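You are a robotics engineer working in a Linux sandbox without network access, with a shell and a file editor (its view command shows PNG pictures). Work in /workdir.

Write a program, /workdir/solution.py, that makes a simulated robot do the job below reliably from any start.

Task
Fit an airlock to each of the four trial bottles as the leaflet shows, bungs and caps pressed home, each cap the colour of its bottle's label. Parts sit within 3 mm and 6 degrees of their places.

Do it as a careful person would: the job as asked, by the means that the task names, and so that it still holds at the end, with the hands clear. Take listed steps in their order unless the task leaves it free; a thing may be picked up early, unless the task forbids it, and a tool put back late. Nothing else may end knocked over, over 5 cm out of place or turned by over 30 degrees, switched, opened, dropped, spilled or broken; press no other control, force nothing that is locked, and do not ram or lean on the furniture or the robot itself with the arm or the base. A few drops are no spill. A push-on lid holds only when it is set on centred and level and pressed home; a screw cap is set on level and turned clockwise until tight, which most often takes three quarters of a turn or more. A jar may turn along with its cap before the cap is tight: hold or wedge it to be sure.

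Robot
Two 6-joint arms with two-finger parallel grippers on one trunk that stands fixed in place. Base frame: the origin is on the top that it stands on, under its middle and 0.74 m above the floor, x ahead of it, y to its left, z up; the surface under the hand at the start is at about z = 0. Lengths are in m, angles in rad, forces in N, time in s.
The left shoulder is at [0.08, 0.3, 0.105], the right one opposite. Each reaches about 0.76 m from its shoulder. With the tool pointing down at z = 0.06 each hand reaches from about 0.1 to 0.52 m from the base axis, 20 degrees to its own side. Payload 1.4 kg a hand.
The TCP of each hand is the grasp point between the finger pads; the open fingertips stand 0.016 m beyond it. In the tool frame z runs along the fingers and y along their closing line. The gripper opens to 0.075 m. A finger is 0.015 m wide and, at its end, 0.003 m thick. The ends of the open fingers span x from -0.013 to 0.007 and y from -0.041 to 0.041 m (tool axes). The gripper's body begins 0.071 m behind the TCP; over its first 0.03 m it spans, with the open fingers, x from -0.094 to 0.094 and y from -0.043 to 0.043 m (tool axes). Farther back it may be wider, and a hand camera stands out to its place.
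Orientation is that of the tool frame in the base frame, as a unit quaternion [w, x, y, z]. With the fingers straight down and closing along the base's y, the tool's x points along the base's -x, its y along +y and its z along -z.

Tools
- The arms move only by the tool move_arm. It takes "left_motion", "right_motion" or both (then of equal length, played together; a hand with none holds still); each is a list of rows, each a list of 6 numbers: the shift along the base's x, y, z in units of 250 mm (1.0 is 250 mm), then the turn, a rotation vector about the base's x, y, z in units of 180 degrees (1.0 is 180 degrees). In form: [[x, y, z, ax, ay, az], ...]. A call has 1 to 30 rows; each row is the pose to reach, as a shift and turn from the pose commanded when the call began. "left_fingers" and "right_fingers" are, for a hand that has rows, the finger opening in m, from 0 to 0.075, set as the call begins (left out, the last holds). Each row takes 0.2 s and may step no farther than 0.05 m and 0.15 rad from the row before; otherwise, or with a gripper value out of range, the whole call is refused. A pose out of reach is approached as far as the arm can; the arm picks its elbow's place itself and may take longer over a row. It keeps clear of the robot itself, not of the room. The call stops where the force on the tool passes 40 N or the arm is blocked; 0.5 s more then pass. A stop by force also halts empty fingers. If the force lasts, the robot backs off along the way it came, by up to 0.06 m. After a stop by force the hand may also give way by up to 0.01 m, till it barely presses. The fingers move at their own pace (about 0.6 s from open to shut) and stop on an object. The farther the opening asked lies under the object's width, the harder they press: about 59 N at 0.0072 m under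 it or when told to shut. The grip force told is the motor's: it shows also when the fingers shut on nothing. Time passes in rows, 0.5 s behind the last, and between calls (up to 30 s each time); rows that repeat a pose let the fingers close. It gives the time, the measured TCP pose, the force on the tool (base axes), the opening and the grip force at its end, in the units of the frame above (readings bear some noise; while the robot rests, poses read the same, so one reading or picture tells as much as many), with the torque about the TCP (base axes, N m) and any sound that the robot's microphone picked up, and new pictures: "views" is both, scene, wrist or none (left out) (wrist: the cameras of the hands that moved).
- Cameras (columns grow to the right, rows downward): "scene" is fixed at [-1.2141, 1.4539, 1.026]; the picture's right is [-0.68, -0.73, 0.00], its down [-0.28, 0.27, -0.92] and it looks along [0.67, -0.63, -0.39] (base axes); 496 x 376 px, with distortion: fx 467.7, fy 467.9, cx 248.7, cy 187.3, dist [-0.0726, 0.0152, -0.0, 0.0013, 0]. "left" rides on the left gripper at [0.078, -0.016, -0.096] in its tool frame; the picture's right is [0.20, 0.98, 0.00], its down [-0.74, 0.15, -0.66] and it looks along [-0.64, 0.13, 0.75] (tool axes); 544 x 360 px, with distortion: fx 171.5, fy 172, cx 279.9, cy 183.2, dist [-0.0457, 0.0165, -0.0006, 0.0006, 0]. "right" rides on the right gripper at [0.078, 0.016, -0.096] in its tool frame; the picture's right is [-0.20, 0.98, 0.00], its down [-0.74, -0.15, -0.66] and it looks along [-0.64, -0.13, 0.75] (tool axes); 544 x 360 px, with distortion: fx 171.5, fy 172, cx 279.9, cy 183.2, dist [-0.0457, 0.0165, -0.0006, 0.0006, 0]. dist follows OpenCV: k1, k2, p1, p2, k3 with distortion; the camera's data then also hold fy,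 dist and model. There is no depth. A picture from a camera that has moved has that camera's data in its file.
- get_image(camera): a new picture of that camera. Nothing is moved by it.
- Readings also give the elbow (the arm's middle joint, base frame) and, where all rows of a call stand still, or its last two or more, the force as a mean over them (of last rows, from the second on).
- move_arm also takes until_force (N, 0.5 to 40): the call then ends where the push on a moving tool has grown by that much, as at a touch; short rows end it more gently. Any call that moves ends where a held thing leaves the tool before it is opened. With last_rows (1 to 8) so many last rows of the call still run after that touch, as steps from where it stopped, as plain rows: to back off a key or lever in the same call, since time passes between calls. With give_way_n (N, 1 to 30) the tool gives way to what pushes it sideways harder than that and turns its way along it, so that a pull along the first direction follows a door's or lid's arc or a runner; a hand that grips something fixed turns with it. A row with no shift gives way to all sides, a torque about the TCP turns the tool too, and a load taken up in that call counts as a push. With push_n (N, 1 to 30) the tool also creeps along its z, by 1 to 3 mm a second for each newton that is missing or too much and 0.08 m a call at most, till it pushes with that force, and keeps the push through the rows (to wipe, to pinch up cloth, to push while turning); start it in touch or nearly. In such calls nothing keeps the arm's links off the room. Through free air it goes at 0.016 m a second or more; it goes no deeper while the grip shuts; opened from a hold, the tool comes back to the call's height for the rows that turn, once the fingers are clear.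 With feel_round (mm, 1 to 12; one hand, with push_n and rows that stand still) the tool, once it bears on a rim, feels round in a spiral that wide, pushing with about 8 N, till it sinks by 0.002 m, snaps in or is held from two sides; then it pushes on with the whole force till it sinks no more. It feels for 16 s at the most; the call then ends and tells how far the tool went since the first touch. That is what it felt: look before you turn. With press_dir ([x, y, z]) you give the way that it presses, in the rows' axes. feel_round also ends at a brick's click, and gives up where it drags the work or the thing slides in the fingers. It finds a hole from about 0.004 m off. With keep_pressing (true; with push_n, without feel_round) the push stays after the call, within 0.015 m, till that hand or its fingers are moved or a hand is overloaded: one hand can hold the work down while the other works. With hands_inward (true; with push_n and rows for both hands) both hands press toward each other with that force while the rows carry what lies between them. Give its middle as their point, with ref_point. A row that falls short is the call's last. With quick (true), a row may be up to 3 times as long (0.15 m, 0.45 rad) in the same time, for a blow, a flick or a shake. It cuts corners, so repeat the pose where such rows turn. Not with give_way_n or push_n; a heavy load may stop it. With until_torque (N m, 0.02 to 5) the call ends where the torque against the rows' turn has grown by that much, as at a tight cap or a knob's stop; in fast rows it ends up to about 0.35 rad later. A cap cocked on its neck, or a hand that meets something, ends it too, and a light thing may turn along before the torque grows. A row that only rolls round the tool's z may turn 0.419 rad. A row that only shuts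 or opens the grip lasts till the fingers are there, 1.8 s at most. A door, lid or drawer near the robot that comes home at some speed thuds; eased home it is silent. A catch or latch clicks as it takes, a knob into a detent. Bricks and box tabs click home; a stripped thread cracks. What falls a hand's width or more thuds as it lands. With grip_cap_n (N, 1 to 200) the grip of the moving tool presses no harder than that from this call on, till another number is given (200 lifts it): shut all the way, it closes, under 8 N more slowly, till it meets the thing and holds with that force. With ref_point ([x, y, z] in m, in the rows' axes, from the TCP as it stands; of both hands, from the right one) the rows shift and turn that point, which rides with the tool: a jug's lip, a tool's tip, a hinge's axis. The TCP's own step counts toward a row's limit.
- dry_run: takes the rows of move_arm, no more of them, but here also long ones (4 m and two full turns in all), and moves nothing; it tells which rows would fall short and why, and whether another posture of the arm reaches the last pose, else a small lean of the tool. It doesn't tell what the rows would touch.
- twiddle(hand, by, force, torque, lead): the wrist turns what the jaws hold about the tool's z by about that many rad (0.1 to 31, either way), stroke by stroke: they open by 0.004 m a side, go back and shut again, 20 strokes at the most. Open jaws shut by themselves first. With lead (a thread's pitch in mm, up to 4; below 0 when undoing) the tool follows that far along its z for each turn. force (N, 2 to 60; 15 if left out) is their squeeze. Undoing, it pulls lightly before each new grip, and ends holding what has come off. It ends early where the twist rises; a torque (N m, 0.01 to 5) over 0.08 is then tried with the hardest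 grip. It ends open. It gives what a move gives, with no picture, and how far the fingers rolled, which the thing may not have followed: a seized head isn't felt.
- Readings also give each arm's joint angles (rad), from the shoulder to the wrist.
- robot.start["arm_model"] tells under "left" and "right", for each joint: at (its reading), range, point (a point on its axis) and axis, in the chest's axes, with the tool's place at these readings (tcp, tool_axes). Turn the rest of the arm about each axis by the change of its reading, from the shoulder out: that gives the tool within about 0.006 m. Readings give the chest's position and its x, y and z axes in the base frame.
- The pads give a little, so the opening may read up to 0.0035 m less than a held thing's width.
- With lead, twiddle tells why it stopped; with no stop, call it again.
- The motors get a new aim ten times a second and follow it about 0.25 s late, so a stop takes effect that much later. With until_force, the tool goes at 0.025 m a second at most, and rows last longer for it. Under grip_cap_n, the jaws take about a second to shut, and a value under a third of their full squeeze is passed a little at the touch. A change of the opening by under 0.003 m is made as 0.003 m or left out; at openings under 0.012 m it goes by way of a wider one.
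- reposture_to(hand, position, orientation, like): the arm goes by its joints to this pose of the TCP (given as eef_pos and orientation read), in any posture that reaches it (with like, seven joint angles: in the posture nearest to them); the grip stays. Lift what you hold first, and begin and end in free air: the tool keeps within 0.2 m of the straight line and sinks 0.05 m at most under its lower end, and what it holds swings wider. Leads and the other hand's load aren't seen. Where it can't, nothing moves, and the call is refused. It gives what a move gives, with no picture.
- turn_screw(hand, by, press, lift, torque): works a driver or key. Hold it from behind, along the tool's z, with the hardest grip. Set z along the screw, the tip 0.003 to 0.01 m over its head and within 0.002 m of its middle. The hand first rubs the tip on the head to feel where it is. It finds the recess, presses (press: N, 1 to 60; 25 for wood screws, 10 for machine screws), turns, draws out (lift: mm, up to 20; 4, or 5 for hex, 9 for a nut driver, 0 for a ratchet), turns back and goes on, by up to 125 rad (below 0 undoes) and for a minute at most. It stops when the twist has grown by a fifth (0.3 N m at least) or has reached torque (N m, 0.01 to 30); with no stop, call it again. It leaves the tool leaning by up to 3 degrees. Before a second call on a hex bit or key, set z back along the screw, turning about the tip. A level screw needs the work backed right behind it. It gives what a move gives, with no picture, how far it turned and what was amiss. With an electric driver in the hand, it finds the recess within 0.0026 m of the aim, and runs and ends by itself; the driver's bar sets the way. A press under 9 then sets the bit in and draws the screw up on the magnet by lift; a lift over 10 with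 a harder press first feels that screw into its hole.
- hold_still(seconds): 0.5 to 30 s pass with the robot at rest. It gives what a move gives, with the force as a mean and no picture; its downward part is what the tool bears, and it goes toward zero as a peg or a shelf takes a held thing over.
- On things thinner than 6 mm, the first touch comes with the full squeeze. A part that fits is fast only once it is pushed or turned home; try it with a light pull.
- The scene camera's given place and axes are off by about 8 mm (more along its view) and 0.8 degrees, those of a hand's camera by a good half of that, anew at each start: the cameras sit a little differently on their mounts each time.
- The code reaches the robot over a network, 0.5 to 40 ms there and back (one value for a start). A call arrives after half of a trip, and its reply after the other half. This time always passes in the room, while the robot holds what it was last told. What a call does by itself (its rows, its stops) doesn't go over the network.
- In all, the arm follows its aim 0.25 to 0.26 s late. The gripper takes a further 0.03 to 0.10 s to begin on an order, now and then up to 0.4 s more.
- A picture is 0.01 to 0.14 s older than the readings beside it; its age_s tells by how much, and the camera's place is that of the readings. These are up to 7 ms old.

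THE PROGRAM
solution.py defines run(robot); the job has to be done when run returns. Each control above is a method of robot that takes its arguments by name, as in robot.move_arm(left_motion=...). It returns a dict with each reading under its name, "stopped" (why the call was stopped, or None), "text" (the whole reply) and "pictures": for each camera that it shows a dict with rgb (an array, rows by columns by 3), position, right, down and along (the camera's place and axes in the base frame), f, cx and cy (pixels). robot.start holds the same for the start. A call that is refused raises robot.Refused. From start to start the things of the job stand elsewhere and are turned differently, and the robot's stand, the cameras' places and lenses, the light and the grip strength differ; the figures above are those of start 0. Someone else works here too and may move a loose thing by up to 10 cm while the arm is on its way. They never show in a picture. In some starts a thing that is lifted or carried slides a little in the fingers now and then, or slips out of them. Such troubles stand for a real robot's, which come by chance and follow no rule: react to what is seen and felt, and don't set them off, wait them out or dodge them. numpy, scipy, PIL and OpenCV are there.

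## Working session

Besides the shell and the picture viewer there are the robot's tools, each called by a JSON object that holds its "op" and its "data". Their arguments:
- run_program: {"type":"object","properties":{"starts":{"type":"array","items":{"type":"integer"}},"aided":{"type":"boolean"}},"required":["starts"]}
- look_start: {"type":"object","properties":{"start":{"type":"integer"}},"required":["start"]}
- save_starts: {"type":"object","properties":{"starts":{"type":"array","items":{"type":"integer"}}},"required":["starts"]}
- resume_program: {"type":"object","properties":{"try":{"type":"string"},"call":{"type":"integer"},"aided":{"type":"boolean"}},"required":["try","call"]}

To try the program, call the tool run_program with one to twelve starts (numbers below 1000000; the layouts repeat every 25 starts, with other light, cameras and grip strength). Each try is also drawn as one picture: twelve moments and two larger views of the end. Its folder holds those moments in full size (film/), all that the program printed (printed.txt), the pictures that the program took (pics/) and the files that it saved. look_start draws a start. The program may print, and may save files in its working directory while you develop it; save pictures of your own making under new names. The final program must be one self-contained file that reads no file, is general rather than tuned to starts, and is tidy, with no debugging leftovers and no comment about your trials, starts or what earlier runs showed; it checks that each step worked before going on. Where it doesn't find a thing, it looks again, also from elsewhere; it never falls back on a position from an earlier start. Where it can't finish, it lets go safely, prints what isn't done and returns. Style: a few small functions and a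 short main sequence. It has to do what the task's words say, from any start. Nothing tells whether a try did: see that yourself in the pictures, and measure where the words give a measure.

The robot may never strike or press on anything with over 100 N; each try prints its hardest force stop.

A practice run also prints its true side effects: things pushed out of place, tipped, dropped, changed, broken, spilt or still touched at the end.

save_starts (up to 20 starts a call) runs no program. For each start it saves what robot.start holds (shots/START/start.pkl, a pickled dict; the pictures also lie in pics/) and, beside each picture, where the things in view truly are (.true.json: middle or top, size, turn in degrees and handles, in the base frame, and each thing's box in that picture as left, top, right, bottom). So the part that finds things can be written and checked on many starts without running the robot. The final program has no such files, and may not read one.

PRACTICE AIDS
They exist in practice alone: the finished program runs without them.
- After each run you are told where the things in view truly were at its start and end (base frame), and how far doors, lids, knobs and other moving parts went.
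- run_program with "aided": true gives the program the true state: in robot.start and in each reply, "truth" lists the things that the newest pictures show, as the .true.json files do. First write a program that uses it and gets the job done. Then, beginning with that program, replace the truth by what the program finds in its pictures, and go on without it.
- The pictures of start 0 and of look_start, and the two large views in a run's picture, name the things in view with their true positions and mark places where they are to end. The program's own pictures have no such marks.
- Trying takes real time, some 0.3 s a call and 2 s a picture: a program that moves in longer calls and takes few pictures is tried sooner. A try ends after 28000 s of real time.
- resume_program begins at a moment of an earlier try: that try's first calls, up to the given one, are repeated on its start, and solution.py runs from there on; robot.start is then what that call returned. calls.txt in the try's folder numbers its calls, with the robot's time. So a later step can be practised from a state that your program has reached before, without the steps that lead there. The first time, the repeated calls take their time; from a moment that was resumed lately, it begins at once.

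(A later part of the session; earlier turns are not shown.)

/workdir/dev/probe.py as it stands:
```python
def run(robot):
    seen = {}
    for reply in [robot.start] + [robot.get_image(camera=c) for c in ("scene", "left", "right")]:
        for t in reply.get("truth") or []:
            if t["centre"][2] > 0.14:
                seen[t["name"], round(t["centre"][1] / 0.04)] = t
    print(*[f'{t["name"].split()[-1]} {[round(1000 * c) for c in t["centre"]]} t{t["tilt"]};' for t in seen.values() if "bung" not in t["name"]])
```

```bash
cd /workdir && cat src/j_skills.py src/l_main.py
```

```text
# ---------------------------------------------------------------------------- taking and putting down

SLIDE = np.array([0.004, 0.0012, 0.004, 0.07, 0.025, 0.07])     # how a part may lie off in the fingers
SWIVEL = SLIDE * [1, 1, 1, 1, 6, 1]                             # and how, once it has swivelled
FLEX = 0.0003                                                   # how far the links give, in m per N
HOPS = np.vstack([np.zeros(3), turn(np.radians([120, 300, 60, 240, 180, 0])[:, None] * UP)[:, 0]])
JIGGLE = np.array([[0.005 * np.cos(0.8 * i) * (i < 10), 0.005 * np.sin(0.8 * i) * (i < 10), -0.002 * min(i, 4)]
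                   for i in range(12)])


def without_spin(old, new):
    """The new pose of a round part, turned about its axis to lie nearest to the old one."""
    angle = np.arccos(np.clip(old[:3, 2] @ new[:3, 2], -1, 1))
    about = unit(np.cross(old[:3, 2], new[:3, 2]) + 1e-7 * old[:3, 0])
    return nudged(old, np.r_[new[:3, 3] - old[:3, 3], angle * about])


def poses_near(pose):
    return nudged(pose, RANDOM.normal(0, 1, (16, 49, 6)) * [[[0.005, 0.005, 0, t, t, 0.15]] for t in [0, 0.2] * 8])


def examine(bench, part, views):
    """Find out afresh how a loose part lies, adding views from other sides until that is clear."""
    old, scene = part.pose, Scene(bench.things(part))
    poses = np.concatenate([poses_near(old), rough_poses(part.kind, part.kind.bulk(old))])
    for _ in range(4):
        views = views + bench.look_at(part.place, part.axis if part.kind is CUP else UP, 0.15, part, views)
        if len(views) < 2:
            continue
        if refine(part, poses, views, scene, tether=5) < 0.27 * bench.strictness:
            bench.loose.remove(part)
            bench.not_there.append(Thing(part.shape, old))
            raise Trouble(f"the {part.kind.name} is not where it was seen", old[:3, 3])
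        if part.kind is not CUP or turn_closed_end_up(part, views, scene) > 0.6:
            break
    part.pose, part.sure = without_spin(old, part.pose), True


def look_closely(bench, part, view):
    """Measure a loose part anew. Returns whether it lies just where it was thought to."""
    old, others = part.pose, bench.things(part)
    rival = refine(copy(part), rough_poses(part.kind, part.kind.bulk(old)), [view], Scene(others), tether=10)
    if refine(part, poses_near(old), [view], Scene(others), tether=10) > max(0.4, rival - 0.025):
        snap_to_edges(part, view, others)
        part.pose = without_spin(old, part.pose)
    else:
        part.pose = old
        examine(bench, part, [view])
    return length(part.place - old[:3, 3]) < 0.006 and part.axis @ old[:3, 2] > 0.985


def take(bench, move):
    """Pick the part up. Returns False, with nothing touched, if a close look calls for a new plan."""
    arm, part = move.arm, move.part
    if not part.sure:
        examine(bench, part, [])
        return False
    above = arm.model.joints(shifted(part.pose @ move.grasp, LIFT * UP))
    arm.set_fingers(2 * (move.radius + ROOM))
    bench.go(arm, above)
    if not look_closely(bench, part, bench.look(arm)):
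        return False
    tool = part.pose @ move.grasp
    if length(arm.joints - above) > 0.15:
        bench.go(arm, above)
    arm.glide(shifted(tool, 0.004 * UP))
    if arm.tool[2, 3] > tool[2, 3] + 0.012:
        bench.loose.remove(part)
        raise arm.held_up(arm.joints, "the fingers came down on something")
    arm.settle(tool, tolerance=0.001)
    bench.loose.remove(part)
    arm.grab(part, move.radius)
    if not arm.holds():
        raise Trouble(f"the fingers did not get the {part.kind.name}")
    arm.glide(shifted(arm.tool, LIFT * UP))
    return True


def easiest(bench, arm, goals, force=0, rises=(0,)):
    """Of these goals for the held part, turned any way about its axis and raised if need be, the easiest to reach."""
    goals = (goals[..., None, :, :] @ frame(np.zeros(3), turn(YAWS[:, None] * UP))).reshape(-1, 4, 4)
    for raised in (shifted(goals, rise * UP) for rise in rises):
        ease = comfort(arm, raised @ inverse(arm.grip), arm.radius, Scene(bench.things()), force)
        if ease.any():
            return raised[ease.argmax()]
    raise Trouble(f"the {arm.load.kind.name} lies badly in the fingers")


def let_go(bench, arm, pose, parts):
    arm.set_fingers(2 * (arm.radius + ROOM))
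    arm.load.pose = pose
    parts.append(arm.load)
    arm.load = None
    arm.glide(shifted(arm.tool, 0.015 * UP))
    bench.back_off(arm)


def set_down(bench, arm, goals):
    goal = easiest(bench, arm, goals, rises=(0, 0.004, 0.01, 0.025))
    bench.go(arm, arm.tool_joints(shifted(goal, LIFT * UP)))
    arm.glide(goal @ inverse(arm.grip), pace=0.008)
    arm.load.sure = arm.load.kind in (CUP, CAP)
    let_go(bench, arm, goal, bench.loose)


# ---------------------------------------------------------------------------- fitting


def rough_grip(arm, tool, views, slide):
    """The grip that fits the views best, should the part have slid or swivelled between the fingers."""
    slides = np.mgrid[-2:2.1:0.33, 0:1, -2:2.1:0.33, 0:1, -3:3.1:0.3, 0:1].reshape(6, -1).T
    grips = nudged(arm.grip, slides * slide)
    scores = edge_match(arm.load, tool @ grips, views)
    return grips[np.argmax(scores - 0.025 * length(slides))]


def fit_grip(bench, arm, tool, views, slide):
    """Fit the grip to the views, together with how far each camera strays from where it is thought to be.

    Returns how well it fits, the grip, and the tool's true pose.
    """
    part, axes, pick = arm.load, np.kron(np.eye(2), tool[:3, :3]), np.eye(len(views) + 1)
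    part.pose, views = tool @ rough_grip(arm, tool, views, slide), [copy(view) for view in views]
    poses, pivot, state = np.array([each.pose for each in [part] + views]), frame(part.place), np.zeros((len(pick), 6))
    trust = block_diag(axes @ np.diag(slide ** -2) @ axes.T, *[np.diag(STRAY ** -2)] * len(views))
    for reach in (6, 4, 3, 2, 2):
        scene, weight, pull = Scene(bench.things() + [part]), trust, -trust @ state.ravel()
        for view, own in zip(views, pick[1:]):
            for things, mix in ((bench.landmarks(), -own), ([part], pick[0] + pick[1] - own)):
                more = softened(*edge_evidence(view, things, scene, reach, pivot[:3, 3]), PLAY / 2)
                weight, pull = weight + np.kron(np.outer(mix, mix), more[0]), pull + np.kron(mix, more[1])
        state += np.linalg.solve(weight, pull).reshape(-1, 6)
        slid, *strays = nudged(pivot, state) @ inverse(pivot)
        for each, pose in zip([part] + views, ([strays[0] @ slid] + strays) @ poses):
            each.pose = pose
    grip = without_spin(arm.grip, inverse(tool) @ slid @ poses[0])
    return sum(share_on_edges(view, [part], scene) for view in views), grip, strays[0] @ tool


def find_in_hand(bench, arm, views):
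    """Measure the grip in the holding hand's view and others. A swivel is believed only where they show it clearly.

    Returns how well the part fits the views, and the motion from where the hand is thought to be to where it is.
    """
    views[0].pose, scene = arm.tool @ arm.model.mount, Scene(bench.things() + arm.held())
    for view in views:
        lock_on(view, bench.landmarks(), scene)
    tool = views[0].pose @ inverse(arm.model.mount)
    for view in views[1:]:
        arm.blank_out(view, tool)
    plain, swivelled = (fit_grip(bench, arm, tool, views, slide) for slide in (SLIDE, SWIVEL))
    score, arm.grip, tool = swivelled if swivelled[0] > plain[0] + 0.15 else plain
    return score / len(views), tool @ inverse(arm.tool)


def over_rim(arm, goal):
    """The goal; for a cup, which falls the last of its way, at the height where the fingertips just clear the body."""
    tips = carry(goal @ inverse(arm.grip), FINGERTIP)[:, 2].min()
    return shifted(goal, (MOUTH_HEIGHT + 0.0028 - tips) * UP) if arm.load.kind is CUP else goal


def line_up(bench, arm, goal):
    """Hold the part over the goal and look at it with both hands. Returns the goal as this arm has to aim for it."""
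    kind, from_aside = arm.load.kind, []
    for attempt in range(5):
        goal, tip, axis = easiest(bench, arm, over_rim(arm, goal), kind.push), arm.tip(), arm.grip[:3, 2]
        bench.go(arm, arm.tool_joints(shifted(goal, (kind.entry + 0.018) * UP)))
        arm.settle(shifted(goal @ inverse(arm.grip), (kind.entry + 0.009) * UP), tip, tolerance=0.002)
        from_aside = bench.look_at(carry(arm.tool, tip[None])[0], arm.tool[:3, 1], 0.15, earlier=from_aside)
        if not from_aside and attempt < 2:
            arm.shunned.append(arm.joints)
            continue
        score, stray = find_in_hand(bench, arm, [bench.look(arm)] + from_aside)
        if score > 0.3 * bench.strictness and length(arm.tip() - tip) < 0.006 and arm.grip[:3, 2] @ axis > 0.995:
            return inverse(stray) @ over_rim(arm, goal)
    raise Trouble(f"the {kind.name} does not lie in the fingers as it should")


def slide_in(arm, goal):
    """Lower the part to the goal, jiggling a bung or body that sticks. If it stands on a rim, lift it and say so."""
    kind, tool = arm.load.kind, goal @ inverse(arm.grip)
    arm.settle(shifted(tool, (kind.entry + 0.004) * UP), arm.tip())
    clear = shifted(arm.aim, 0.008 * UP)
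    first = shifted(arm.tool, (tool[2, 3] + max(kind.entry - 0.014, 0.001) - arm.tool[2, 3]) * UP)
    for aim, allowed in ((first, kind.entry - 0.006), (shifted(tool, 0.001 * UP), kind.slack)):
        arm.glide(aim, pace=0.0025 if kind is CAP else 0.006)
        if kind in (BUNG, BODY) and arm.held()[0].place[2] > goal[2, 3] + allowed:
            arm.move(shifted(arm.aim, JIGGLE))
        if arm.held()[0].place[2] > goal[2, 3] + allowed:
            arm.move_by(step_between(arm.aim, clear), pace=0.006)
            return False
    return True


def press_home(arm, goal):
    """Press ever harder until the part snaps in, or a body is down, then let the arm unbend.

    Returns whether it is home.
    """
    start, point, kind = arm.aim, arm.held()[0].place, arm.load.kind
    for force in np.arange(10, 1.4 * kind.push, 5):
        able = "snap" in arm.heard or arm.press(joints_for(start), point, force)
        height = arm.held()[0].place[2] + FLEX * force
        home = "snap" in arm.heard or kind is BODY and height < goal[2, 3] + 0.003
        if home or not able:
            break
    arm.press(joints_for(shifted(start, min(height - point[2], 0) * UP)), point, 0)
    return home


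def grip_anew(arm, goal):
    """Let a part settle in its seat and take a fresh hold of it, with the fingertips well above the seat's rim."""
    part, arm.load = arm.load, None
    arm.set_fingers(2 * arm.radius + ROOM)
    part.pose = goal
    rise = goal[2, 3] + part.kind.grips[0, 0] + 0.001 - carry(arm.tool, FINGERTIP)[:, 2].min()
    arm.settle(shifted(arm.tool, rise * UP), tolerance=0.001)
    arm.grab(part, arm.radius)


def drop_in(arm, goal):
    """Centre a cup and let it fall. Returns whether it has gone down, so that the fingers now close on nothing."""
    arm.settle(goal @ inverse(arm.grip), arm.tip(), tolerance=0.0004)
    cup, arm.load = arm.held()[0], None
    arm.set_fingers(2 * arm.radius + 0.003)
    arm.glide(shifted(arm.tool, 0.006 * UP))
    arm.grab(cup, arm.radius)
    return not arm.holds()


def bring_home(arm, goal):
    """Drop a cup in; press the other parts, with a fresh hold if need be. Returns whether it worked."""
    if arm.load.kind is CUP:
        return drop_in(arm, goal)
    if press_home(arm, goal):
        return True
    grip_anew(arm, goal)
    return press_home(arm, goal)


def insert(bench, arm, goal):
    """Fit the held part. A cup that does not go down, or a cap that does not even go in, must be upside down."""
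    kind, went_in = arm.load.kind, False
    for hops in (HOPS[:1], HOPS, 1.5 * HOPS):
        aim, arm.heard = line_up(bench, arm, goal), ""
        if any(slide_in(arm, shifted(aim, kind.hop * hop)) for hop in hops):
            if bring_home(arm, aim):
                return let_go(bench, arm, goal, bench.fitted)
            bench.back_off(arm)
            went_in = True
    if kind is CUP or kind is CAP and not went_in:
        arm.grip = arm.grip @ frame(np.zeros(3), turn([np.pi, 0, 0]))
    raise Trouble(f"the {kind.name} does not go home")
# ---------------------------------------------------------------------------- the job


def in_seat(part):
    beside, above = length((part.place - NECKS)[:, :2]).min(), part.place[2] - NECKS[0, 2] - part.kind.seat
    return beside < 0.01 and -0.02 < above < part.kind.entry - 0.005


def empty_hands(bench):
    """Get both hands clear and empty; what sticks in its seat stays there. Returns a part that has slipped out."""
    lost = None
    for arm in bench.arms:
        if arm.load and not arm.holds():
            lost = arm.held()[0]
            arm.set_fingers(2 * (arm.radius + ROOM))
            arm.load = None
        bench.back_off(arm)
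        if arm.load and in_seat(arm.held()[0]):
            let_go(bench, arm, arm.load.pose, bench.fitted)
    for arm in bench.arms:
        if arm.load:
            bench.park(arm.other)
            set_down(bench, arm, spare_poses(bench, arm.held()[0]))
    return lost


def recover(bench, near):
    """Empty the hands and find all parts again. A cup that slipped out over a body may have fallen into place."""
    lost = empty_hands(bench)
    if lost:
        near, stack = lost.place, bench.fitted_at(lost.place)
        if lost.kind is CUP and list(stack) == [BUNG, BODY] and cup_offset(bench, stack[BODY]) is not None:
            lost.pose = shifted(stack[BUNG].pose, CUP.seat * UP)
            bench.fitted.append(lost)
    bench.search(near * [1, 1, 0] + 0.045 * UP)


def fetch(bench, colour, goal):
    """Fit a part of this colour at the goal, or else make one move toward that."""
    parts = [part for part in bench.loose if part.colour == colour]
    if not parts:
        raise Trouble("the next part is nowhere in sight")
    move = plan(bench, parts, goal)
    if take(bench, move):
        if move.goal is goal:
            insert(bench, move.arm, goal)
        else:
            set_down(bench, move.arm, move.goal)


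def fit(bench, kind, colour, neck):
    """Fit one part at a neck and check it, trying again after any trouble. Returns whether it is there."""
    goal, near = frame(neck + kind.seat * UP), None
    for arm in bench.arms:
        arm.shunned.clear()
    for _ in range(18):
        if sum(arm.knocks for arm in bench.arms) > 4:
            break
        try:
            if near is not None:
                recover(bench, near)
            stack, near = bench.fitted_at(neck), None
            if kind not in stack:
                fetch(bench, colour, goal)
                continue
            if kind is BODY:
                confirm(bench, stack[BODY])
            if kind is CUP:
                centre_cup(bench, stack[BODY])
            break
        except Trouble as trouble:
            print(trouble)
            near = trouble.place
    return kind in bench.fitted_at(neck)


def clear_off(bench):
    """Put down whatever is still held and take both hands away."""
    for arm in bench.arms * 3:
        with suppress(Trouble):
            empty_hands(bench)
            bench.park(arm)


def run(robot):
    bench = Bench(robot)
    labels, undone = bench.survey(), {}
    bench.search(BLOCK.place + 0.05 * UP)
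    for kind in (BUNG, BODY, CUP, CAP):
        for neck, label in reversed(list(zip(NECKS, labels))):
            if label not in undone and not fit(bench, kind, label if kind is CAP else kind.name, neck):
                undone[label] = kind.name
    clear_off(bench)
    for label, name in undone.items():
        print(f"Not done: the {label} bottle's airlock, from its {name} on.")
```

```bash
cd /workdir && cat src/k_checks.py src/e_arms.py && sed -n 1,125p src/b_shapes.py
```

```text
# ---------------------------------------------------------------------------- checking what is fitted

FLICK_PITCHES = np.radians([-40, -30, 30, 40, 50, 60, 70, 80])
FLICK_GAIN = 0.0005     # how far a cup slides with each flick of its body


def confirm(bench, part):
    """Look whether a fitted part stands at its place, from elsewhere too if need be."""
    views = []
    for axis in np.eye(3)[[2, 1, 0, 2]]:
        for view in bench.look_at(part.place, axis, 0.18, part, views):
            views.append(view)
            lock_on(view, LANDMARKS, Scene(bench.things()))
            if match(part, part.pose[None], [view], [1])[0] > 0.18:
                return
    bench.fitted.remove(part)
    raise Trouble(f"the {part.kind.name} has not stayed in its place", part.place)


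def cup_offset(bench, body):
    """How far off the axis a cup stands in a fitted body; None if no cup shows in it."""
    mouth, views, best, clearest = body.place + BODY.half_length * UP, [], None, 0.42
    marks = [bench.fitted_at(mouth)[BUNG], body]
    bench.park(bench.nearer_first(mouth)[1])
    for _ in range(4):
        for view in bench.look_at(mouth - CUP_DEPTH * UP, UP, 0.13, body, views):
            views.append(view)
            view = aligned(view, marks, Scene(bench.things()), (3, 2, 2), mouth, np.repeat([0.002, 0.003], 3))
            offset, clarity = cup_in_mouth(view, mouth)
            if clarity > clearest:
                best, clearest = offset, clarity
        if clearest > 0.6:
            break
    return best


def astride(bench, body, way):
    """The arm and tool pose that best put a fingertip on each side of a body's rim, closing along a given way."""
    tools = frame(np.zeros(3), hand_rotation(YAWS, FLICK_PITCHES[:, None])).reshape(-1, 4, 4)
    tips = carry(tools, FINGERTIP)
    lowest = tips[np.arange(len(tips)), tips[..., 2].argmin(1)]
    tools = shifted(tools, body.place + (BODY.half_length - 0.004) * UP - lowest)
    scene = Scene(bench.things(*bench.fitted_at(body.place).values()))
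    merits = np.array([comfort(arm, tools, BODY.radius, scene) * (tools[:, :3, 1] @ way) ** 8 for arm in bench.arms])
    if not merits.any():
        raise Trouble("neither hand can get at the body")
    side, best = np.unravel_index(merits.argmax(), merits.shape)
    return bench.arms[side], tools[best]


def flick(bench, body, offset):
    """Tip a body, within its play, toward its cup's side and let it spring back, so that the cup slides inward."""
    arm, tool = astride(bench, body, unit(offset))
    way = tool[:3, 1] * np.sign(tool[:3, 1] @ offset)
    arm.set_fingers(2 * (BODY.radius + ROOM))
    bench.go(arm, arm.model.joints(shifted(tool, 0.03 * UP)))
    for _ in range(min(round(length(offset) / FLICK_GAIN) - 1, 4)):
        arm.settle(shifted(tool, 0.008 * UP), tolerance=0.002)
        arm.settle(tool, tolerance=0.001)
        for _ in range(2):
            arm.glide(shifted(tool, (ROOM + 0.0035) * way), pace=0.004)
        arm.move([shifted(arm.aim, 0.015 * UP)] * 2)
    bench.back_off(arm)


def centre_cup(bench, body):
    """Measure the cup in a body and flick it toward the middle until it stands near enough."""
    for _ in range(5):
        offset = cup_offset(bench, body)
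        if offset is None or length(offset) < 0.0013:
            return
        flick(bench, body, offset)
# ---------------------------------------------------------------------------- the arms

WIDE_OPEN = 0.075
FINGER = np.array([[7, 0, 11], [-6, 0, 11], [7, 3, 11], [-6, 3, 11], [7, 0, -80], [7, 28, -62], [7, 28, -82],
                   [-58, 0, -40], [-90, 0, -60], [-90, 28, -80]]) / 1000
PALM = np.array([[x, y, z] for x in (-94, 7) for y in (-46, 46) for z in (-66, -140)]) / 1000

# Balls (x, y, z, radius) that cover a finger, the rest of the hand, and the upper arm, forearm and wrist.
FINGER_BALLS = np.array([[4, 1, 11, 3], [-4, 1, 11, 3], [2, 3, 2, 5], [-9, 3, 1, 5], [0, 6, -11, 7], [-17, 6, -12, 7],
                         [-3, 9, -26, 11], [-28, 8, -27, 11], [-8, 14, -48, 17], [-44, 14, -52, 18],
                         [-76, 14, -69, 20], [-8, 14, -72, 18]]) / 1000
HAND_BALLS = np.array([[-18, 24, -82, 27], [-18, -24, -82, 27], [-68, 24, -82, 29], [-68, -24, -82, 29],
                       [-44, 0, -120, 37], [-44, 0, -166, 38], [5, 0, -124, 11], [30, 0, -121, 12],
                       [55, 0, -118, 17]]) / 1000
LINK_BALLS = {1: np.array([[0, 0, 190, 45], [0, 0, 264, 58]]) / 1000,
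              2: np.array([[-50, 0, 50, 50], [-60, 0, 100, 40], [-60, 0, 150, 40], [-60, 0, 200, 40]]) / 1000,
              3: np.array([[0, 0, 0, 47], [-66, 0, 74, 44], [-40, 0, 30, 38]]) / 1000}
CAMERA_BALL = np.array([0, 0, -0.018, 0.021])
STIFFNESS = np.array([70, 70, 70, 9, 9, 9])     # of the joints, in N m per rad
BACKLASH = np.array([0.0017, 0, 0, 0, 0, 0])    # how far a joint that bears no weight trails its motor
FOOT = Scene([Thing(cone(0, 0.118, 0.056) + box(0.038, 0.101, 0, 0.06), np.eye(4))])
UPPER_ARM = Scene([Thing(cone(0, 0.264, 0.033), np.eye(4))])


class Trouble(Exception):
    """A step did not go as planned, near this place."""

    def __init__(self, what, place=BLOCK.place):
        super().__init__(what)
        self.place = place


def eased(count):
    share = np.arange(1, count + 1) / count
    return share * share * (3 - 2 * share)


def as_far_as(path, row, short):
    """The aim on a path of rows at which the robot stopped, given how far short of which row that was."""
    step = step_between(path[row - 1], path[row])
    return nudged(path[row - 1], step * ramp(short, length(step[:3]) + 1e-6, 0))


class Arm:
    """One arm: its readings, what it holds, and its moves, all in true poses in the board's frame."""

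    def __init__(self, robot, side):
        self.robot, self.side, self.other, self.table_colour = robot, side, None, None
        self.shunned = []       # joint angles that have lately not done for the arm
        self.knocks = 0         # how often it has run into something
        self.load, self.grip, self.radius, self.heard = None, None, 0, ""
        self.foot = np.array([*robot.start["arm_model"][side]["point"][0][:2], 0])
        self.joints = np.zeros(6)
        self.take(robot.start)
        self.aim = self.reading
        picture = robot.start["pictures"][side]
        axes = Rotation.from_matrix(np.transpose([picture[k] for k in ("right", "down", "along")])).as_matrix()
        self.model = Calibration(frame(self.foot), inverse(self.reading) @ frame(picture["position"] - self.foot, axes))

    def take(self, reply):
        rotation = Rotation.from_quat(np.roll(reply[self.side + "_orientation"], -1)).as_matrix()
        self.reading = frame(np.array(reply[self.side + "_eef_pos"]) - self.foot, rotation)
        motors, self.opening = joints_for(self.reading), reply[self.side + "_gripper_width"]
        self.joints = self.joints.clip(motors - BACKLASH, motors + BACKLASH)

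    @property
    def tool(self):
        return self.model.tool(self.joints)

    def send(self, aims, fingers=None, **options):
        """Play aims, given as the arm would read them. Returns why it stopped, if it did."""
        if fingers is not None:
            options[self.side + "_fingers"] = float(np.clip(fingers, 0, WIDE_OPEN))
        for first in range(0, len(aims), 30):
            path = np.array([self.aim, *aims[first:first + 30]])
            rows = step_between(self.aim, path[1:]) / np.repeat([0.25, np.pi], 3)
            try:
                reply = self.robot.move_arm(**{self.side + "_motion": rows.tolist()}, **options)
            except self.robot.Refused as refusal:
                return str(refusal)
            self.take(reply)
            self.other.take(reply)
            self.aim, self.heard = path[-1], self.heard + str(reply.get("heard", ""))
            if reply["stopped"]:
                self.aim = self.reading
                self.knocks += "left the tool" not in reply["stopped"]
                return reply["stopped"]
            if short := re.search(r"out of reach.*?row (\d+): (.*?); short by ([\d.]+) m", reply["text"]):
                self.aim = as_far_as(path, int(short[1]), float(short[3]))
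                return short[2]
            if self.load and fingers is None and not self.holds():
                return f"the {self.load.kind.name} has slipped"

    def swing(self, joints, **options):
        """Go straight in joint space."""
        start = joints_for(self.aim)
        samples = tool_at(start + np.linspace(0, 1, 21)[:, None] * (joints - start))
        steps = step_between(samples[:-1], samples[1:])
        count = int(30 * max(length(steps[:, :3]).max() / 0.04, length(steps[:, 3:]).max() / 0.13)) + 1
        aims = tool_at(start + np.append(eased(count), 1)[:, None] * (joints - start))
        stopped = self.send(aims, **options)
        miss = step_between(self.aim, self.reading)
        self.aim = nudged(self.aim, 0.5 * miss)
        if stopped or length(miss[:3]) > 0.02 or length(miss[3:]) > 0.1:
            self.aim = self.reading
            raise self.held_up(joints, stopped or "it fell short")

    def move(self, aims):
        stopped = self.send(aims)
        if stopped:
            raise self.held_up(self.joints, stopped)

    def held_up(self, joints, why):
        """The trouble to report. The posture is shunned from now on, unless it is only that the load slipped."""
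        if not self.load or self.holds():
            self.shunned.append(joints)
        return Trouble(f"the {self.side} arm was held up: {why}", self.tool[:3, 3])

    def step_to(self, tool):
        joints = self.model.joints(tool)
        if joint_slack(joints) < -0.03:
            raise Trouble(f"the {self.side} arm cannot reach that far")
        return step_between(tool_at(self.joints), tool_at(joints))

    def move_by(self, step, pace=0.012):
        count = int(1.5 * max(length(step[:3]) / pace, length(step[3:]) / 0.1)) + 1
        self.move(nudged(self.aim, np.append(eased(count), 1)[:, None] * step))

    def glide(self, tool, pace=0.012):
        """Go straight to a pose nearby, making up for what the arm misses its aim by at present."""
        self.move_by(self.step_to(tool), pace)

    def settle(self, tool, point=np.zeros(3), tolerance=0.0005):
        """Bring a point of the hand right over its place. Friction repeats itself if the hand comes from above."""
        for attempt in range(14):
            miss = carry(tool, point[None])[0] - carry(self.tool, point[None])[0]
            if attempt and length(miss * [1, 1, 0.4]) < tolerance * (1 + 0.06 * attempt):
                return
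            step = self.step_to(tool if attempt < 2 else shifted(self.tool, miss.clip(-0.002, 0.002)))
            aim = nudged(self.aim, step * (0.7 if attempt else 1))
            self.move(shifted(aim, np.array([[0.005], [0.005], [0.0025], [0], [0]]) * UP))

    def bent(self, joints, point, force):
        """The aim that makes the soft joints, at these angles, press the point straight down."""
        links = self.model.links(joints)[..., :6, :, :]
        axes = (links[..., :3, :3] @ AXES[..., None])[..., 0]
        return joints - force * np.cross(axes, point[..., None, :] - links[..., :3, 3])[..., 2] / STIFFNESS

    def press(self, joints, point, force):
        """Returns whether the arm could build up the force."""
        start, end = joints_for(self.aim), self.bent(joints, point, force)
        count = int(np.abs(end - start).max() / 0.03) + 2
        return not self.send(tool_at(start + np.append(eased(count), 1)[:, None] * (end - start)))

    def set_fingers(self, opening, **options):
        self.send([self.aim] * 2, opening, **options)

    def grab(self, part, radius):
        """Close the fingers on a part where it has this radius."""
        self.send([self.aim] * 7, fingers=0, grip_cap_n=part.kind.squeeze)
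        self.load, self.grip, self.radius = part, inverse(self.tool) @ part.pose, radius
        self.grip[1, 3] = 0

    def holds(self):
        return -0.009 < self.opening - 2 * self.radius < 0.004 and self.opening > 0.003

    def tip(self):
        """The held part's lower end, in the tool's frame."""
        return self.grip[:3, 3] - self.load.kind.half_length * self.grip[:3, 2]

    def tool_joints(self, pose):
        """The joint angles that bring the held part to a pose."""
        return self.model.joints(pose @ inverse(self.grip))

    def look(self):
        picture = self.robot.get_image(camera=self.side)["pictures"][self.side]
        view = View(picture, self.joints, self.model.camera(self.joints), self.table_colour)
        self.blank_out(view, self.tool)
        return view

    def blank_out(self, view, tool):
        """Mark what this hand, at that pose, covers in a view."""
        for corners in (PALM, *((FINGER + [0, self.opening / 2, 0]) * [1, side, 1] for side in (1, -1))):
            hull = cv2.convexHull(view.project(carry(tool, corners)).round().astype(np.int32))
            cv2.fillConvexPoly(view.free, hull, 0)
            cv2.polylines(view.free, [hull], True, 0, 4)

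    def held(self):
        """The part in the fingers, if any, at its present pose."""
        if self.load:
            self.load.pose = self.tool @ self.grip
        return [self.load] if self.load else []

    def balls(self, links, opening):
        """Centres and radii of balls that cover the arm, given the frames of its links."""
        finger = FINGER_BALLS + [0, opening / 2, 0, 0]
        camera = np.append(carry(self.model.mount, CAMERA_BALL[None, :3]), CAMERA_BALL[3])
        hand = np.vstack([finger, finger * [1, -1, 1, 1], HAND_BALLS, camera])
        groups = {**LINK_BALLS, 6: hand}
        centres = np.concatenate([carry(links[..., i, :, :], group[:, :3]) for i, group in groups.items()], -2)
        return centres, np.concatenate([group[:, 3] for group in groups.values()])

    def readiness(self, joints):
        """From 0 to 1: how far joint angles are from the arm's limits, from those that it shuns,
        and from a stretched elbow or a wrist bent far aside, where its readings are least true.
        """
        apart = length(joints[..., None, :] - np.reshape(self.shunned, (-1, 6))).min(-1, initial=1)
        accuracy = ramp(joints[..., 2], 0.45, 0.95) * ramp(np.abs(joints[..., 4]), 1.55, 0.85)
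        return ramp(joint_slack(joints), 0.03, 0.2) * ramp(apart, 0.1, 0.5) * accuracy

    def own_room(self, joints, opening):
        """How far the wrist and the hand keep from this arm's foot and upper arm, as the robot reckons it."""
        links, first = link_frames(joints), len(LINK_BALLS[1]) + len(LINK_BALLS[2])
        centres, radii = self.balls(links, opening)
        centres, radii = centres[..., first:, :], radii[first:]
        beside_arm = carry(inverse(links[..., 1, :, :]), centres)
        return np.minimum(FOOT.gaps(centres, radii), UPPER_ARM.gaps(beside_arm, radii)).min(-1)

    def clearance(self, joints, scene):
        """The least distance of the arm and its load from the scene and from the arm itself."""
        gaps = scene.gaps(*self.balls(self.model.links(joints), self.opening)).min(-1)
        gaps = np.minimum(gaps, self.own_room(joints, self.opening) + 0.008)
        if self.load:
            balls, poses = self.load.kind.balls, self.model.tool(joints) @ self.grip
            gaps = np.minimum(gaps, scene.gaps(carry(poses, balls[:, :3]), balls[:, 3]).min(-1))
        return gaps

    def as_thing(self):
        centres, radii = self.balls(self.model.links(self.joints), self.opening)
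        return Thing(Shape(np.c_[centres, np.outer(radii, [1, 1, 0.85]), np.ones(len(radii))], []), np.eye(4))
# ---------------------------------------------------------------------------- shapes


class Shape:
    """Solids (centre, half sizes, round or not) and edge samples (point, direction, two face normals)."""

    def __init__(self, solids, edges):
        self.solids = np.reshape(solids, (-1, 7)).astype(float)
        self.edges = np.reshape(edges, (-1, 4, 3)).astype(float)

    def __add__(self, other):
        return Shape(np.vstack([self.solids, other.solids]), np.vstack([self.edges, other.edges]))


def box(half_x, half_y, bottom, top, x=0.0, y=0.0):
    centre = np.array([x, y, (bottom + top) / 2])
    half, edges = np.array([half_x, half_y, (top - bottom) / 2]), []
    for i in range(3):
        along, a, b = np.roll(np.eye(3), i, 0)
        steps = np.arange(0.002 - half @ along, half @ along, 0.006)
        edges += [[centre + half * (u + v) + t * along, along, u, v] for u in (a, -a) for v in (b, -b) for t in steps]
    return Shape([*centre, *half, 0], edges)


def cone(bottom, top, bottom_radius, top_radius=None, sides=40):
    top_radius = top_radius or bottom_radius

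    def spoke(i):
        return np.array([np.cos(2 * np.pi * i / sides), np.sin(2 * np.pi * i / sides), 0])

    def face(i):
        return unit(spoke(i) * (top - bottom) + UP * (bottom_radius - top_radius))

    edges = []
    for i in range(sides):
        low, high = bottom_radius * spoke(i) + bottom * UP, top_radius * spoke(i) + top * UP
        around = np.cross(UP, spoke(i))
        edges += [[low, around, face(i), -UP], [high, around, face(i), UP]]
        edges += [[low + t * unit(high - low), unit(high - low), face(i - 0.5), face(i + 0.5)]
                  for t in np.arange(0.001, length(high - low), 0.0025 if top_radius > 0.005 else 0.001)]
    radius = (bottom_radius + top_radius) / 2
    return Shape([0, 0, (bottom + top) / 2, radius, radius, (top - bottom) / 2, 1], edges)


class Thing:
    """A shape at a pose, with the name of the colour that it shows."""

    def __init__(self, shape, pose, colour=None):
        self.shape, self.pose, self.colour = shape, pose, colour

    @property
    def place(self):
        return self.pose[:3, 3]

    @property
    def axis(self):
        return self.pose[:3, 2]

    def contour(self, eye):
        """Where its surface turns away from the eye: points, their directions and outward normals."""
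        edges = self.shape.edges @ self.pose[:3, :3].T
        sight = edges[:, 0] + self.place - eye
        on = (dot(edges[:, 2], sight) > 0) != (dot(edges[:, 3], sight) > 0)
        edges, outward = edges[on], unit(np.cross(edges[on, 1], sight[on]))
        return eye + sight[on], edges[:, 1], outward * np.sign(dot(outward, edges[:, 2] + edges[:, 3]))[:, None]


class Scene:
    """The solids of some things, for distances and lines of sight."""

    def __init__(self, things):
        self.inward = inverse(np.concatenate([t.pose @ frame(t.shape.solids[:, :3]) for t in things]))
        solids = np.concatenate([t.shape.solids for t in things])
        self.half, self.round = solids[:, 3:6], solids[:, 6] > 0

    def gaps(self, centres, radii=0.0):
        """Each ball's distance from the nearest solid: negative for an overlap, 0.03 at the most."""
        flat, radii = centres.reshape(-1, 3), np.broadcast_to(radii, centres.shape[:-1]).ravel()
        nearest = radii + 0.03
        for inward, half, is_round in zip(self.inward, self.half, self.round):
            local = np.abs(inward[:3, :3] @ flat.T + inward[:3, 3:])
            near = np.nonzero((local - half[:, None]).max(0) < nearest)[0]
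            beyond = local[:, near].T - half
            if is_round:
                beyond = np.c_[np.hypot(*local[:2, near]) - half[0], beyond[:, 2]]
            gap = length(np.maximum(beyond, 0)) + np.minimum(beyond.max(1), 0)
            nearest[near] = np.minimum(nearest[near], gap)
        return (nearest - radii).reshape(centres.shape[:-1])

    def hides(self, eye, points):
        """Which points lie behind a solid, seen from the eye."""
        start = carry(self.inward, eye[None])
        way, half = carry(self.inward, points) - start + 1e-9, self.half[:, None] - 0.0012
        first, last = (-start - np.sign(way) * half) / way, (-start + np.sign(way) * half) / way
        square = dot(way[..., :2], way[..., :2])
        middle = -dot(start[..., :2], way[..., :2]) / square
        chord = middle ** 2 - (dot(start[..., :2], start[..., :2]) - half[..., 0] ** 2) / square
        chord = np.sign(chord) * np.sqrt(np.abs(chord))
        first[self.round, :, :2] = (middle - chord)[self.round, :, None]
        last[self.round, :, :2] = (middle + chord)[self.round, :, None]
        return (np.maximum(first.max(-1), 0) < np.minimum(last.min(-1), 1)).any(0)


# ---------------------------------------------------------------------------- the workplace
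# Places are in the board's frame: from the middle of the mat, on the table, x away from the robot.

MAT_HALF, MAT_TOP = np.array([0.16, 0.38]), 0.009
BLOCK_HALF, BLOCK_TOP = 0.049, 0.036
LEAFLET_HALF = 0.209
NECKS = np.array([[-0.06, y, 0.146] for y in (0.12, 0.04, -0.04, -0.12)])

MAT = Thing(box(*MAT_HALF, 0, MAT_TOP), np.eye(4), "not wood")
RACK = Thing(box(0.046, 0.175, MAT_TOP, 0.021) + box(0.028, 0.175, 0.114, 0.122), frame([-0.06, 0, 0]), "wood")
BLOCK = Thing(box(BLOCK_HALF, BLOCK_HALF, MAT_TOP, BLOCK_TOP), frame([0.075, 0.26, 0]), "wood")
BOTTLE_NECKS = [Thing(cone(-0.021, 0, 0.018), frame(neck), "not wood") for neck in NECKS]
LANDMARKS = [MAT, RACK, BLOCK, *BOTTLE_NECKS]
TABLE = Thing(box(1, 1, -0.2, 0), np.eye(4))
WALLS = Thing(box(0.2, 1, 0, 1, x=0.57) + box(1, 0.2, 0, 1, y=-0.85), np.eye(4))
FURNITURE = LANDMARKS + [
    TABLE,
    WALLS,
    *(Thing(cone(-0.125, -0.04, 0.034), frame(neck)) for neck in NECKS),                    # bottles
    *(Thing(cone(0.02, 0.127, 0.007), frame([-0.06, y, 0])) for y in (-0.165, 0.165)),      # the rack's posts
]
LEAFLET = Thing(box(0.07, LEAFLET_HALF + 0.002, 0, 0.305, x=0.07), frame([0.178, 0, 0], turn([0, 0.53, 0])))
```

```bash
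cd /workdir; sed -n 495,530p runs/039_start405/calls.txt | cut -c1-260
```

```text
495 970.8 s move_arm
496 972.5 s move_arm
497 976.4 s move_arm
498 978.4 s move_arm
499 979.9 s move_arm
500 981.5 s move_arm
501 984.6 s move_arm
502 987.0 s move_arm
503 987.0 s get_image
504 987.2 s get_image
505 990.7 s move_arm
506 992.2 s move_arm
507 993.8 s move_arm
508 995.3 s move_arm
509 998.0 s move_arm
510 999.0 s move_arm
511 1000.7 s move_arm
512 1002.1 s move_arm
513 1004.2 s move_arm
514 1005.3 s move_arm
515 1006.5 s move_arm
516 1008.0 s move_arm
517 1009.2 s move_arm
518 1010.7 s move_arm
519 1013.8 s move_arm
520 1013.8 s get_image
521 1015.9 s move_arm
522 1017.4 s move_arm
523 1020.0 s move_arm
524 1021.7 s move_arm
525 1027.5 s move_arm
526 1031.8 s move_arm
527 1033.5 s move_arm
528 1035.1 s move_arm
529 1040.4 s move_arm
530 1040.4 s get_image
```

```bash
cd /workdir && cp dev/probe.py solution.py
```

```text
(no output)
```

{"op": "resume_program", "data": {"try": "039_start405", "call": 510, "aided": true}}

```text
start 405: the program ran to its end; ended at 999 s after 3 calls; force stops 0; side effects: air cap3 is still touched; picture: runs/041_start405/film.png
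truly, at the start (base frame, m): airlock body middle [0.242, 0.317, 0.026], turned -70.0 degrees; inner cup middle [0.218, -0.206, 0.028], turned 117.0 degrees; airlock body middle [0.335, 0.317, 0.026], turned -100.0 degrees; inner cup middle [0.392, -0.414, 0.028], turned 98.0 degrees; airlock body middle [0.465, 0.175, 0.056], turned -90.0 degrees; inner cup middle [0.454, -0.317, 0.028], turned 108.0 degrees; airlock body middle [0.36, 0.207, 0.037], turned -25.0 degrees; inner cup middle [0.286, -0.35, 0.028], turned -15.0 degrees; bored bung middle [0.544, 0.324, 0.015], turned -84.0 degrees; red airlock cap middle [0.377, -0.281, 0.017], turned 135.0 degrees; bored bung middle [0.282, 0.213, 0.025], turned 2.0 degrees; yellow airlock cap middle [0.452, -0.441, 0.013], turned -34.0 degrees; bored bung middle [0.46, 0.323, 0.025], turned 108.0 degrees; green airlock cap middle [0.247, -0.41, 0.017], turned -168.0 degrees; bored bung middle [0.341, 0.236, 0.025], turned 147.0 degrees; blue airlock cap middle [0.464, -0.375, 0.017], turned 13.0 degrees
truly, at the end (base frame, m): airlock body middle [0.295, 0.07, 0.181], turned 110.0 degrees; inner cup middle [0.295, 0.07, 0.197], turned 165.0 degrees; airlock body middle [0.295, -0.09, 0.181], turned 79.0 degrees; inner cup middle [0.295, -0.089, 0.197], turned -82.0 degrees; airlock body middle [0.295, -0.17, 0.181], turned -55.0 degrees; inner cup middle [0.295, -0.169, 0.197], turned -112.0 degrees; airlock body middle [0.295, -0.01, 0.181], turned -171.0 degrees; inner cup middle [0.295, -0.01, 0.197], turned 27.0 degrees; bored bung middle [0.295, 0.07, 0.146], turned -64.0 degrees; red airlock cap middle [0.377, -0.281, 0.017], turned 135.0 degrees; bored bung middle [0.295, -0.17, 0.146], turned 19.0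 degrees; yellow airlock cap middle [0.452, -0.441, 0.013], turned -34.0 degrees; bored bung middle [0.295, -0.09, 0.146], turned 39.0 degrees; green airlock cap middle [0.247, -0.41, 0.017], turned -168.0 degrees; bored bung middle [0.295, -0.01, 0.146], turned 170.0 degrees; blue airlock cap middle [0.295, -0.17, 0.225], turned -40.0 degrees
body [295, 70, 181] t0; cup [295, 70, 197] t0; body [295, -90, 181] t0; cup [295, -89, 197] t0; body [295, -170, 181] t0; cup [295, -169, 197] t0; body [295, -10, 181] t0; cup [295, -10, 197] t0; cap [295, -170, 225] t0;
```

{"op": "resume_program", "data": {"try": "039_start405", "call": 513, "aided": true}}

```text
start 405: the program ran to its end; ended at 1004 s after 3 calls; force stops 0; side effects: air cap3 is still touched; picture: runs/042_start405/film.png
truly, at the start (base frame, m): airlock body middle [0.242, 0.317, 0.026], turned -70.0 degrees; inner cup middle [0.218, -0.206, 0.028], turned 117.0 degrees; airlock body middle [0.335, 0.317, 0.026], turned -100.0 degrees; inner cup middle [0.392, -0.414, 0.028], turned 98.0 degrees; airlock body middle [0.465, 0.175, 0.056], turned -90.0 degrees; inner cup middle [0.454, -0.317, 0.028], turned 108.0 degrees; airlock body middle [0.36, 0.207, 0.037], turned -25.0 degrees; inner cup middle [0.286, -0.35, 0.028], turned -15.0 degrees; bored bung middle [0.544, 0.324, 0.015], turned -84.0 degrees; red airlock cap middle [0.377, -0.281, 0.017], turned 135.0 degrees; bored bung middle [0.282, 0.213, 0.025], turned 2.0 degrees; yellow airlock cap middle [0.452, -0.441, 0.013], turned -34.0 degrees; bored bung middle [0.46, 0.323, 0.025], turned 108.0 degrees; green airlock cap middle [0.247, -0.41, 0.017], turned -168.0 degrees; bored bung middle [0.341, 0.236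, 0.025], turned 147.0 degrees; blue airlock cap middle [0.464, -0.375, 0.017], turned 13.0 degrees
truly, at the end (base frame, m): airlock body middle [0.295, 0.07, 0.181], turned 110.0 degrees; inner cup middle [0.295, 0.07, 0.197], turned 165.0 degrees; airlock body middle [0.295, -0.09, 0.181], turned 79.0 degrees; inner cup middle [0.295, -0.089, 0.197], turned -82.0 degrees; airlock body middle [0.295, -0.17, 0.181], turned -55.0 degrees; inner cup middle [0.294, -0.167, 0.197], turned -112.0 degrees; airlock body middle [0.295, -0.01, 0.181], turned -171.0 degrees; inner cup middle [0.295, -0.01, 0.197], turned 27.0 degrees; bored bung middle [0.295, 0.07, 0.146], turned -64.0 degrees; red airlock cap middle [0.377, -0.281, 0.017], turned 135.0 degrees; bored bung middle [0.295, -0.17, 0.146], turned 19.0 degrees; yellow airlock cap middle [0.452, -0.441, 0.013], turned -34.0 degrees; bored bung middle [0.295, -0.09, 0.146], turned 39.0 degrees; green airlock cap middle [0.247, -0.41, 0.017], turned -168.0 degrees; bored bung middle [0.295, -0.01, 0.146], turned 170.0 degrees; blue airlock cap middle [0.295, -0.169, 0.224], turned -40.0 degrees
body [295, 70, 181] t0; cup [295, 70, 197] t0; body [295, -90, 181] t0; cup [295, -89, 197] t0; body [295, -170, 181] t0; cup [294, -167, 197] t0; body [295, -10, 181] t0; cup [295, -10, 197] t0; cap [295, -169, 224] t0;
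```

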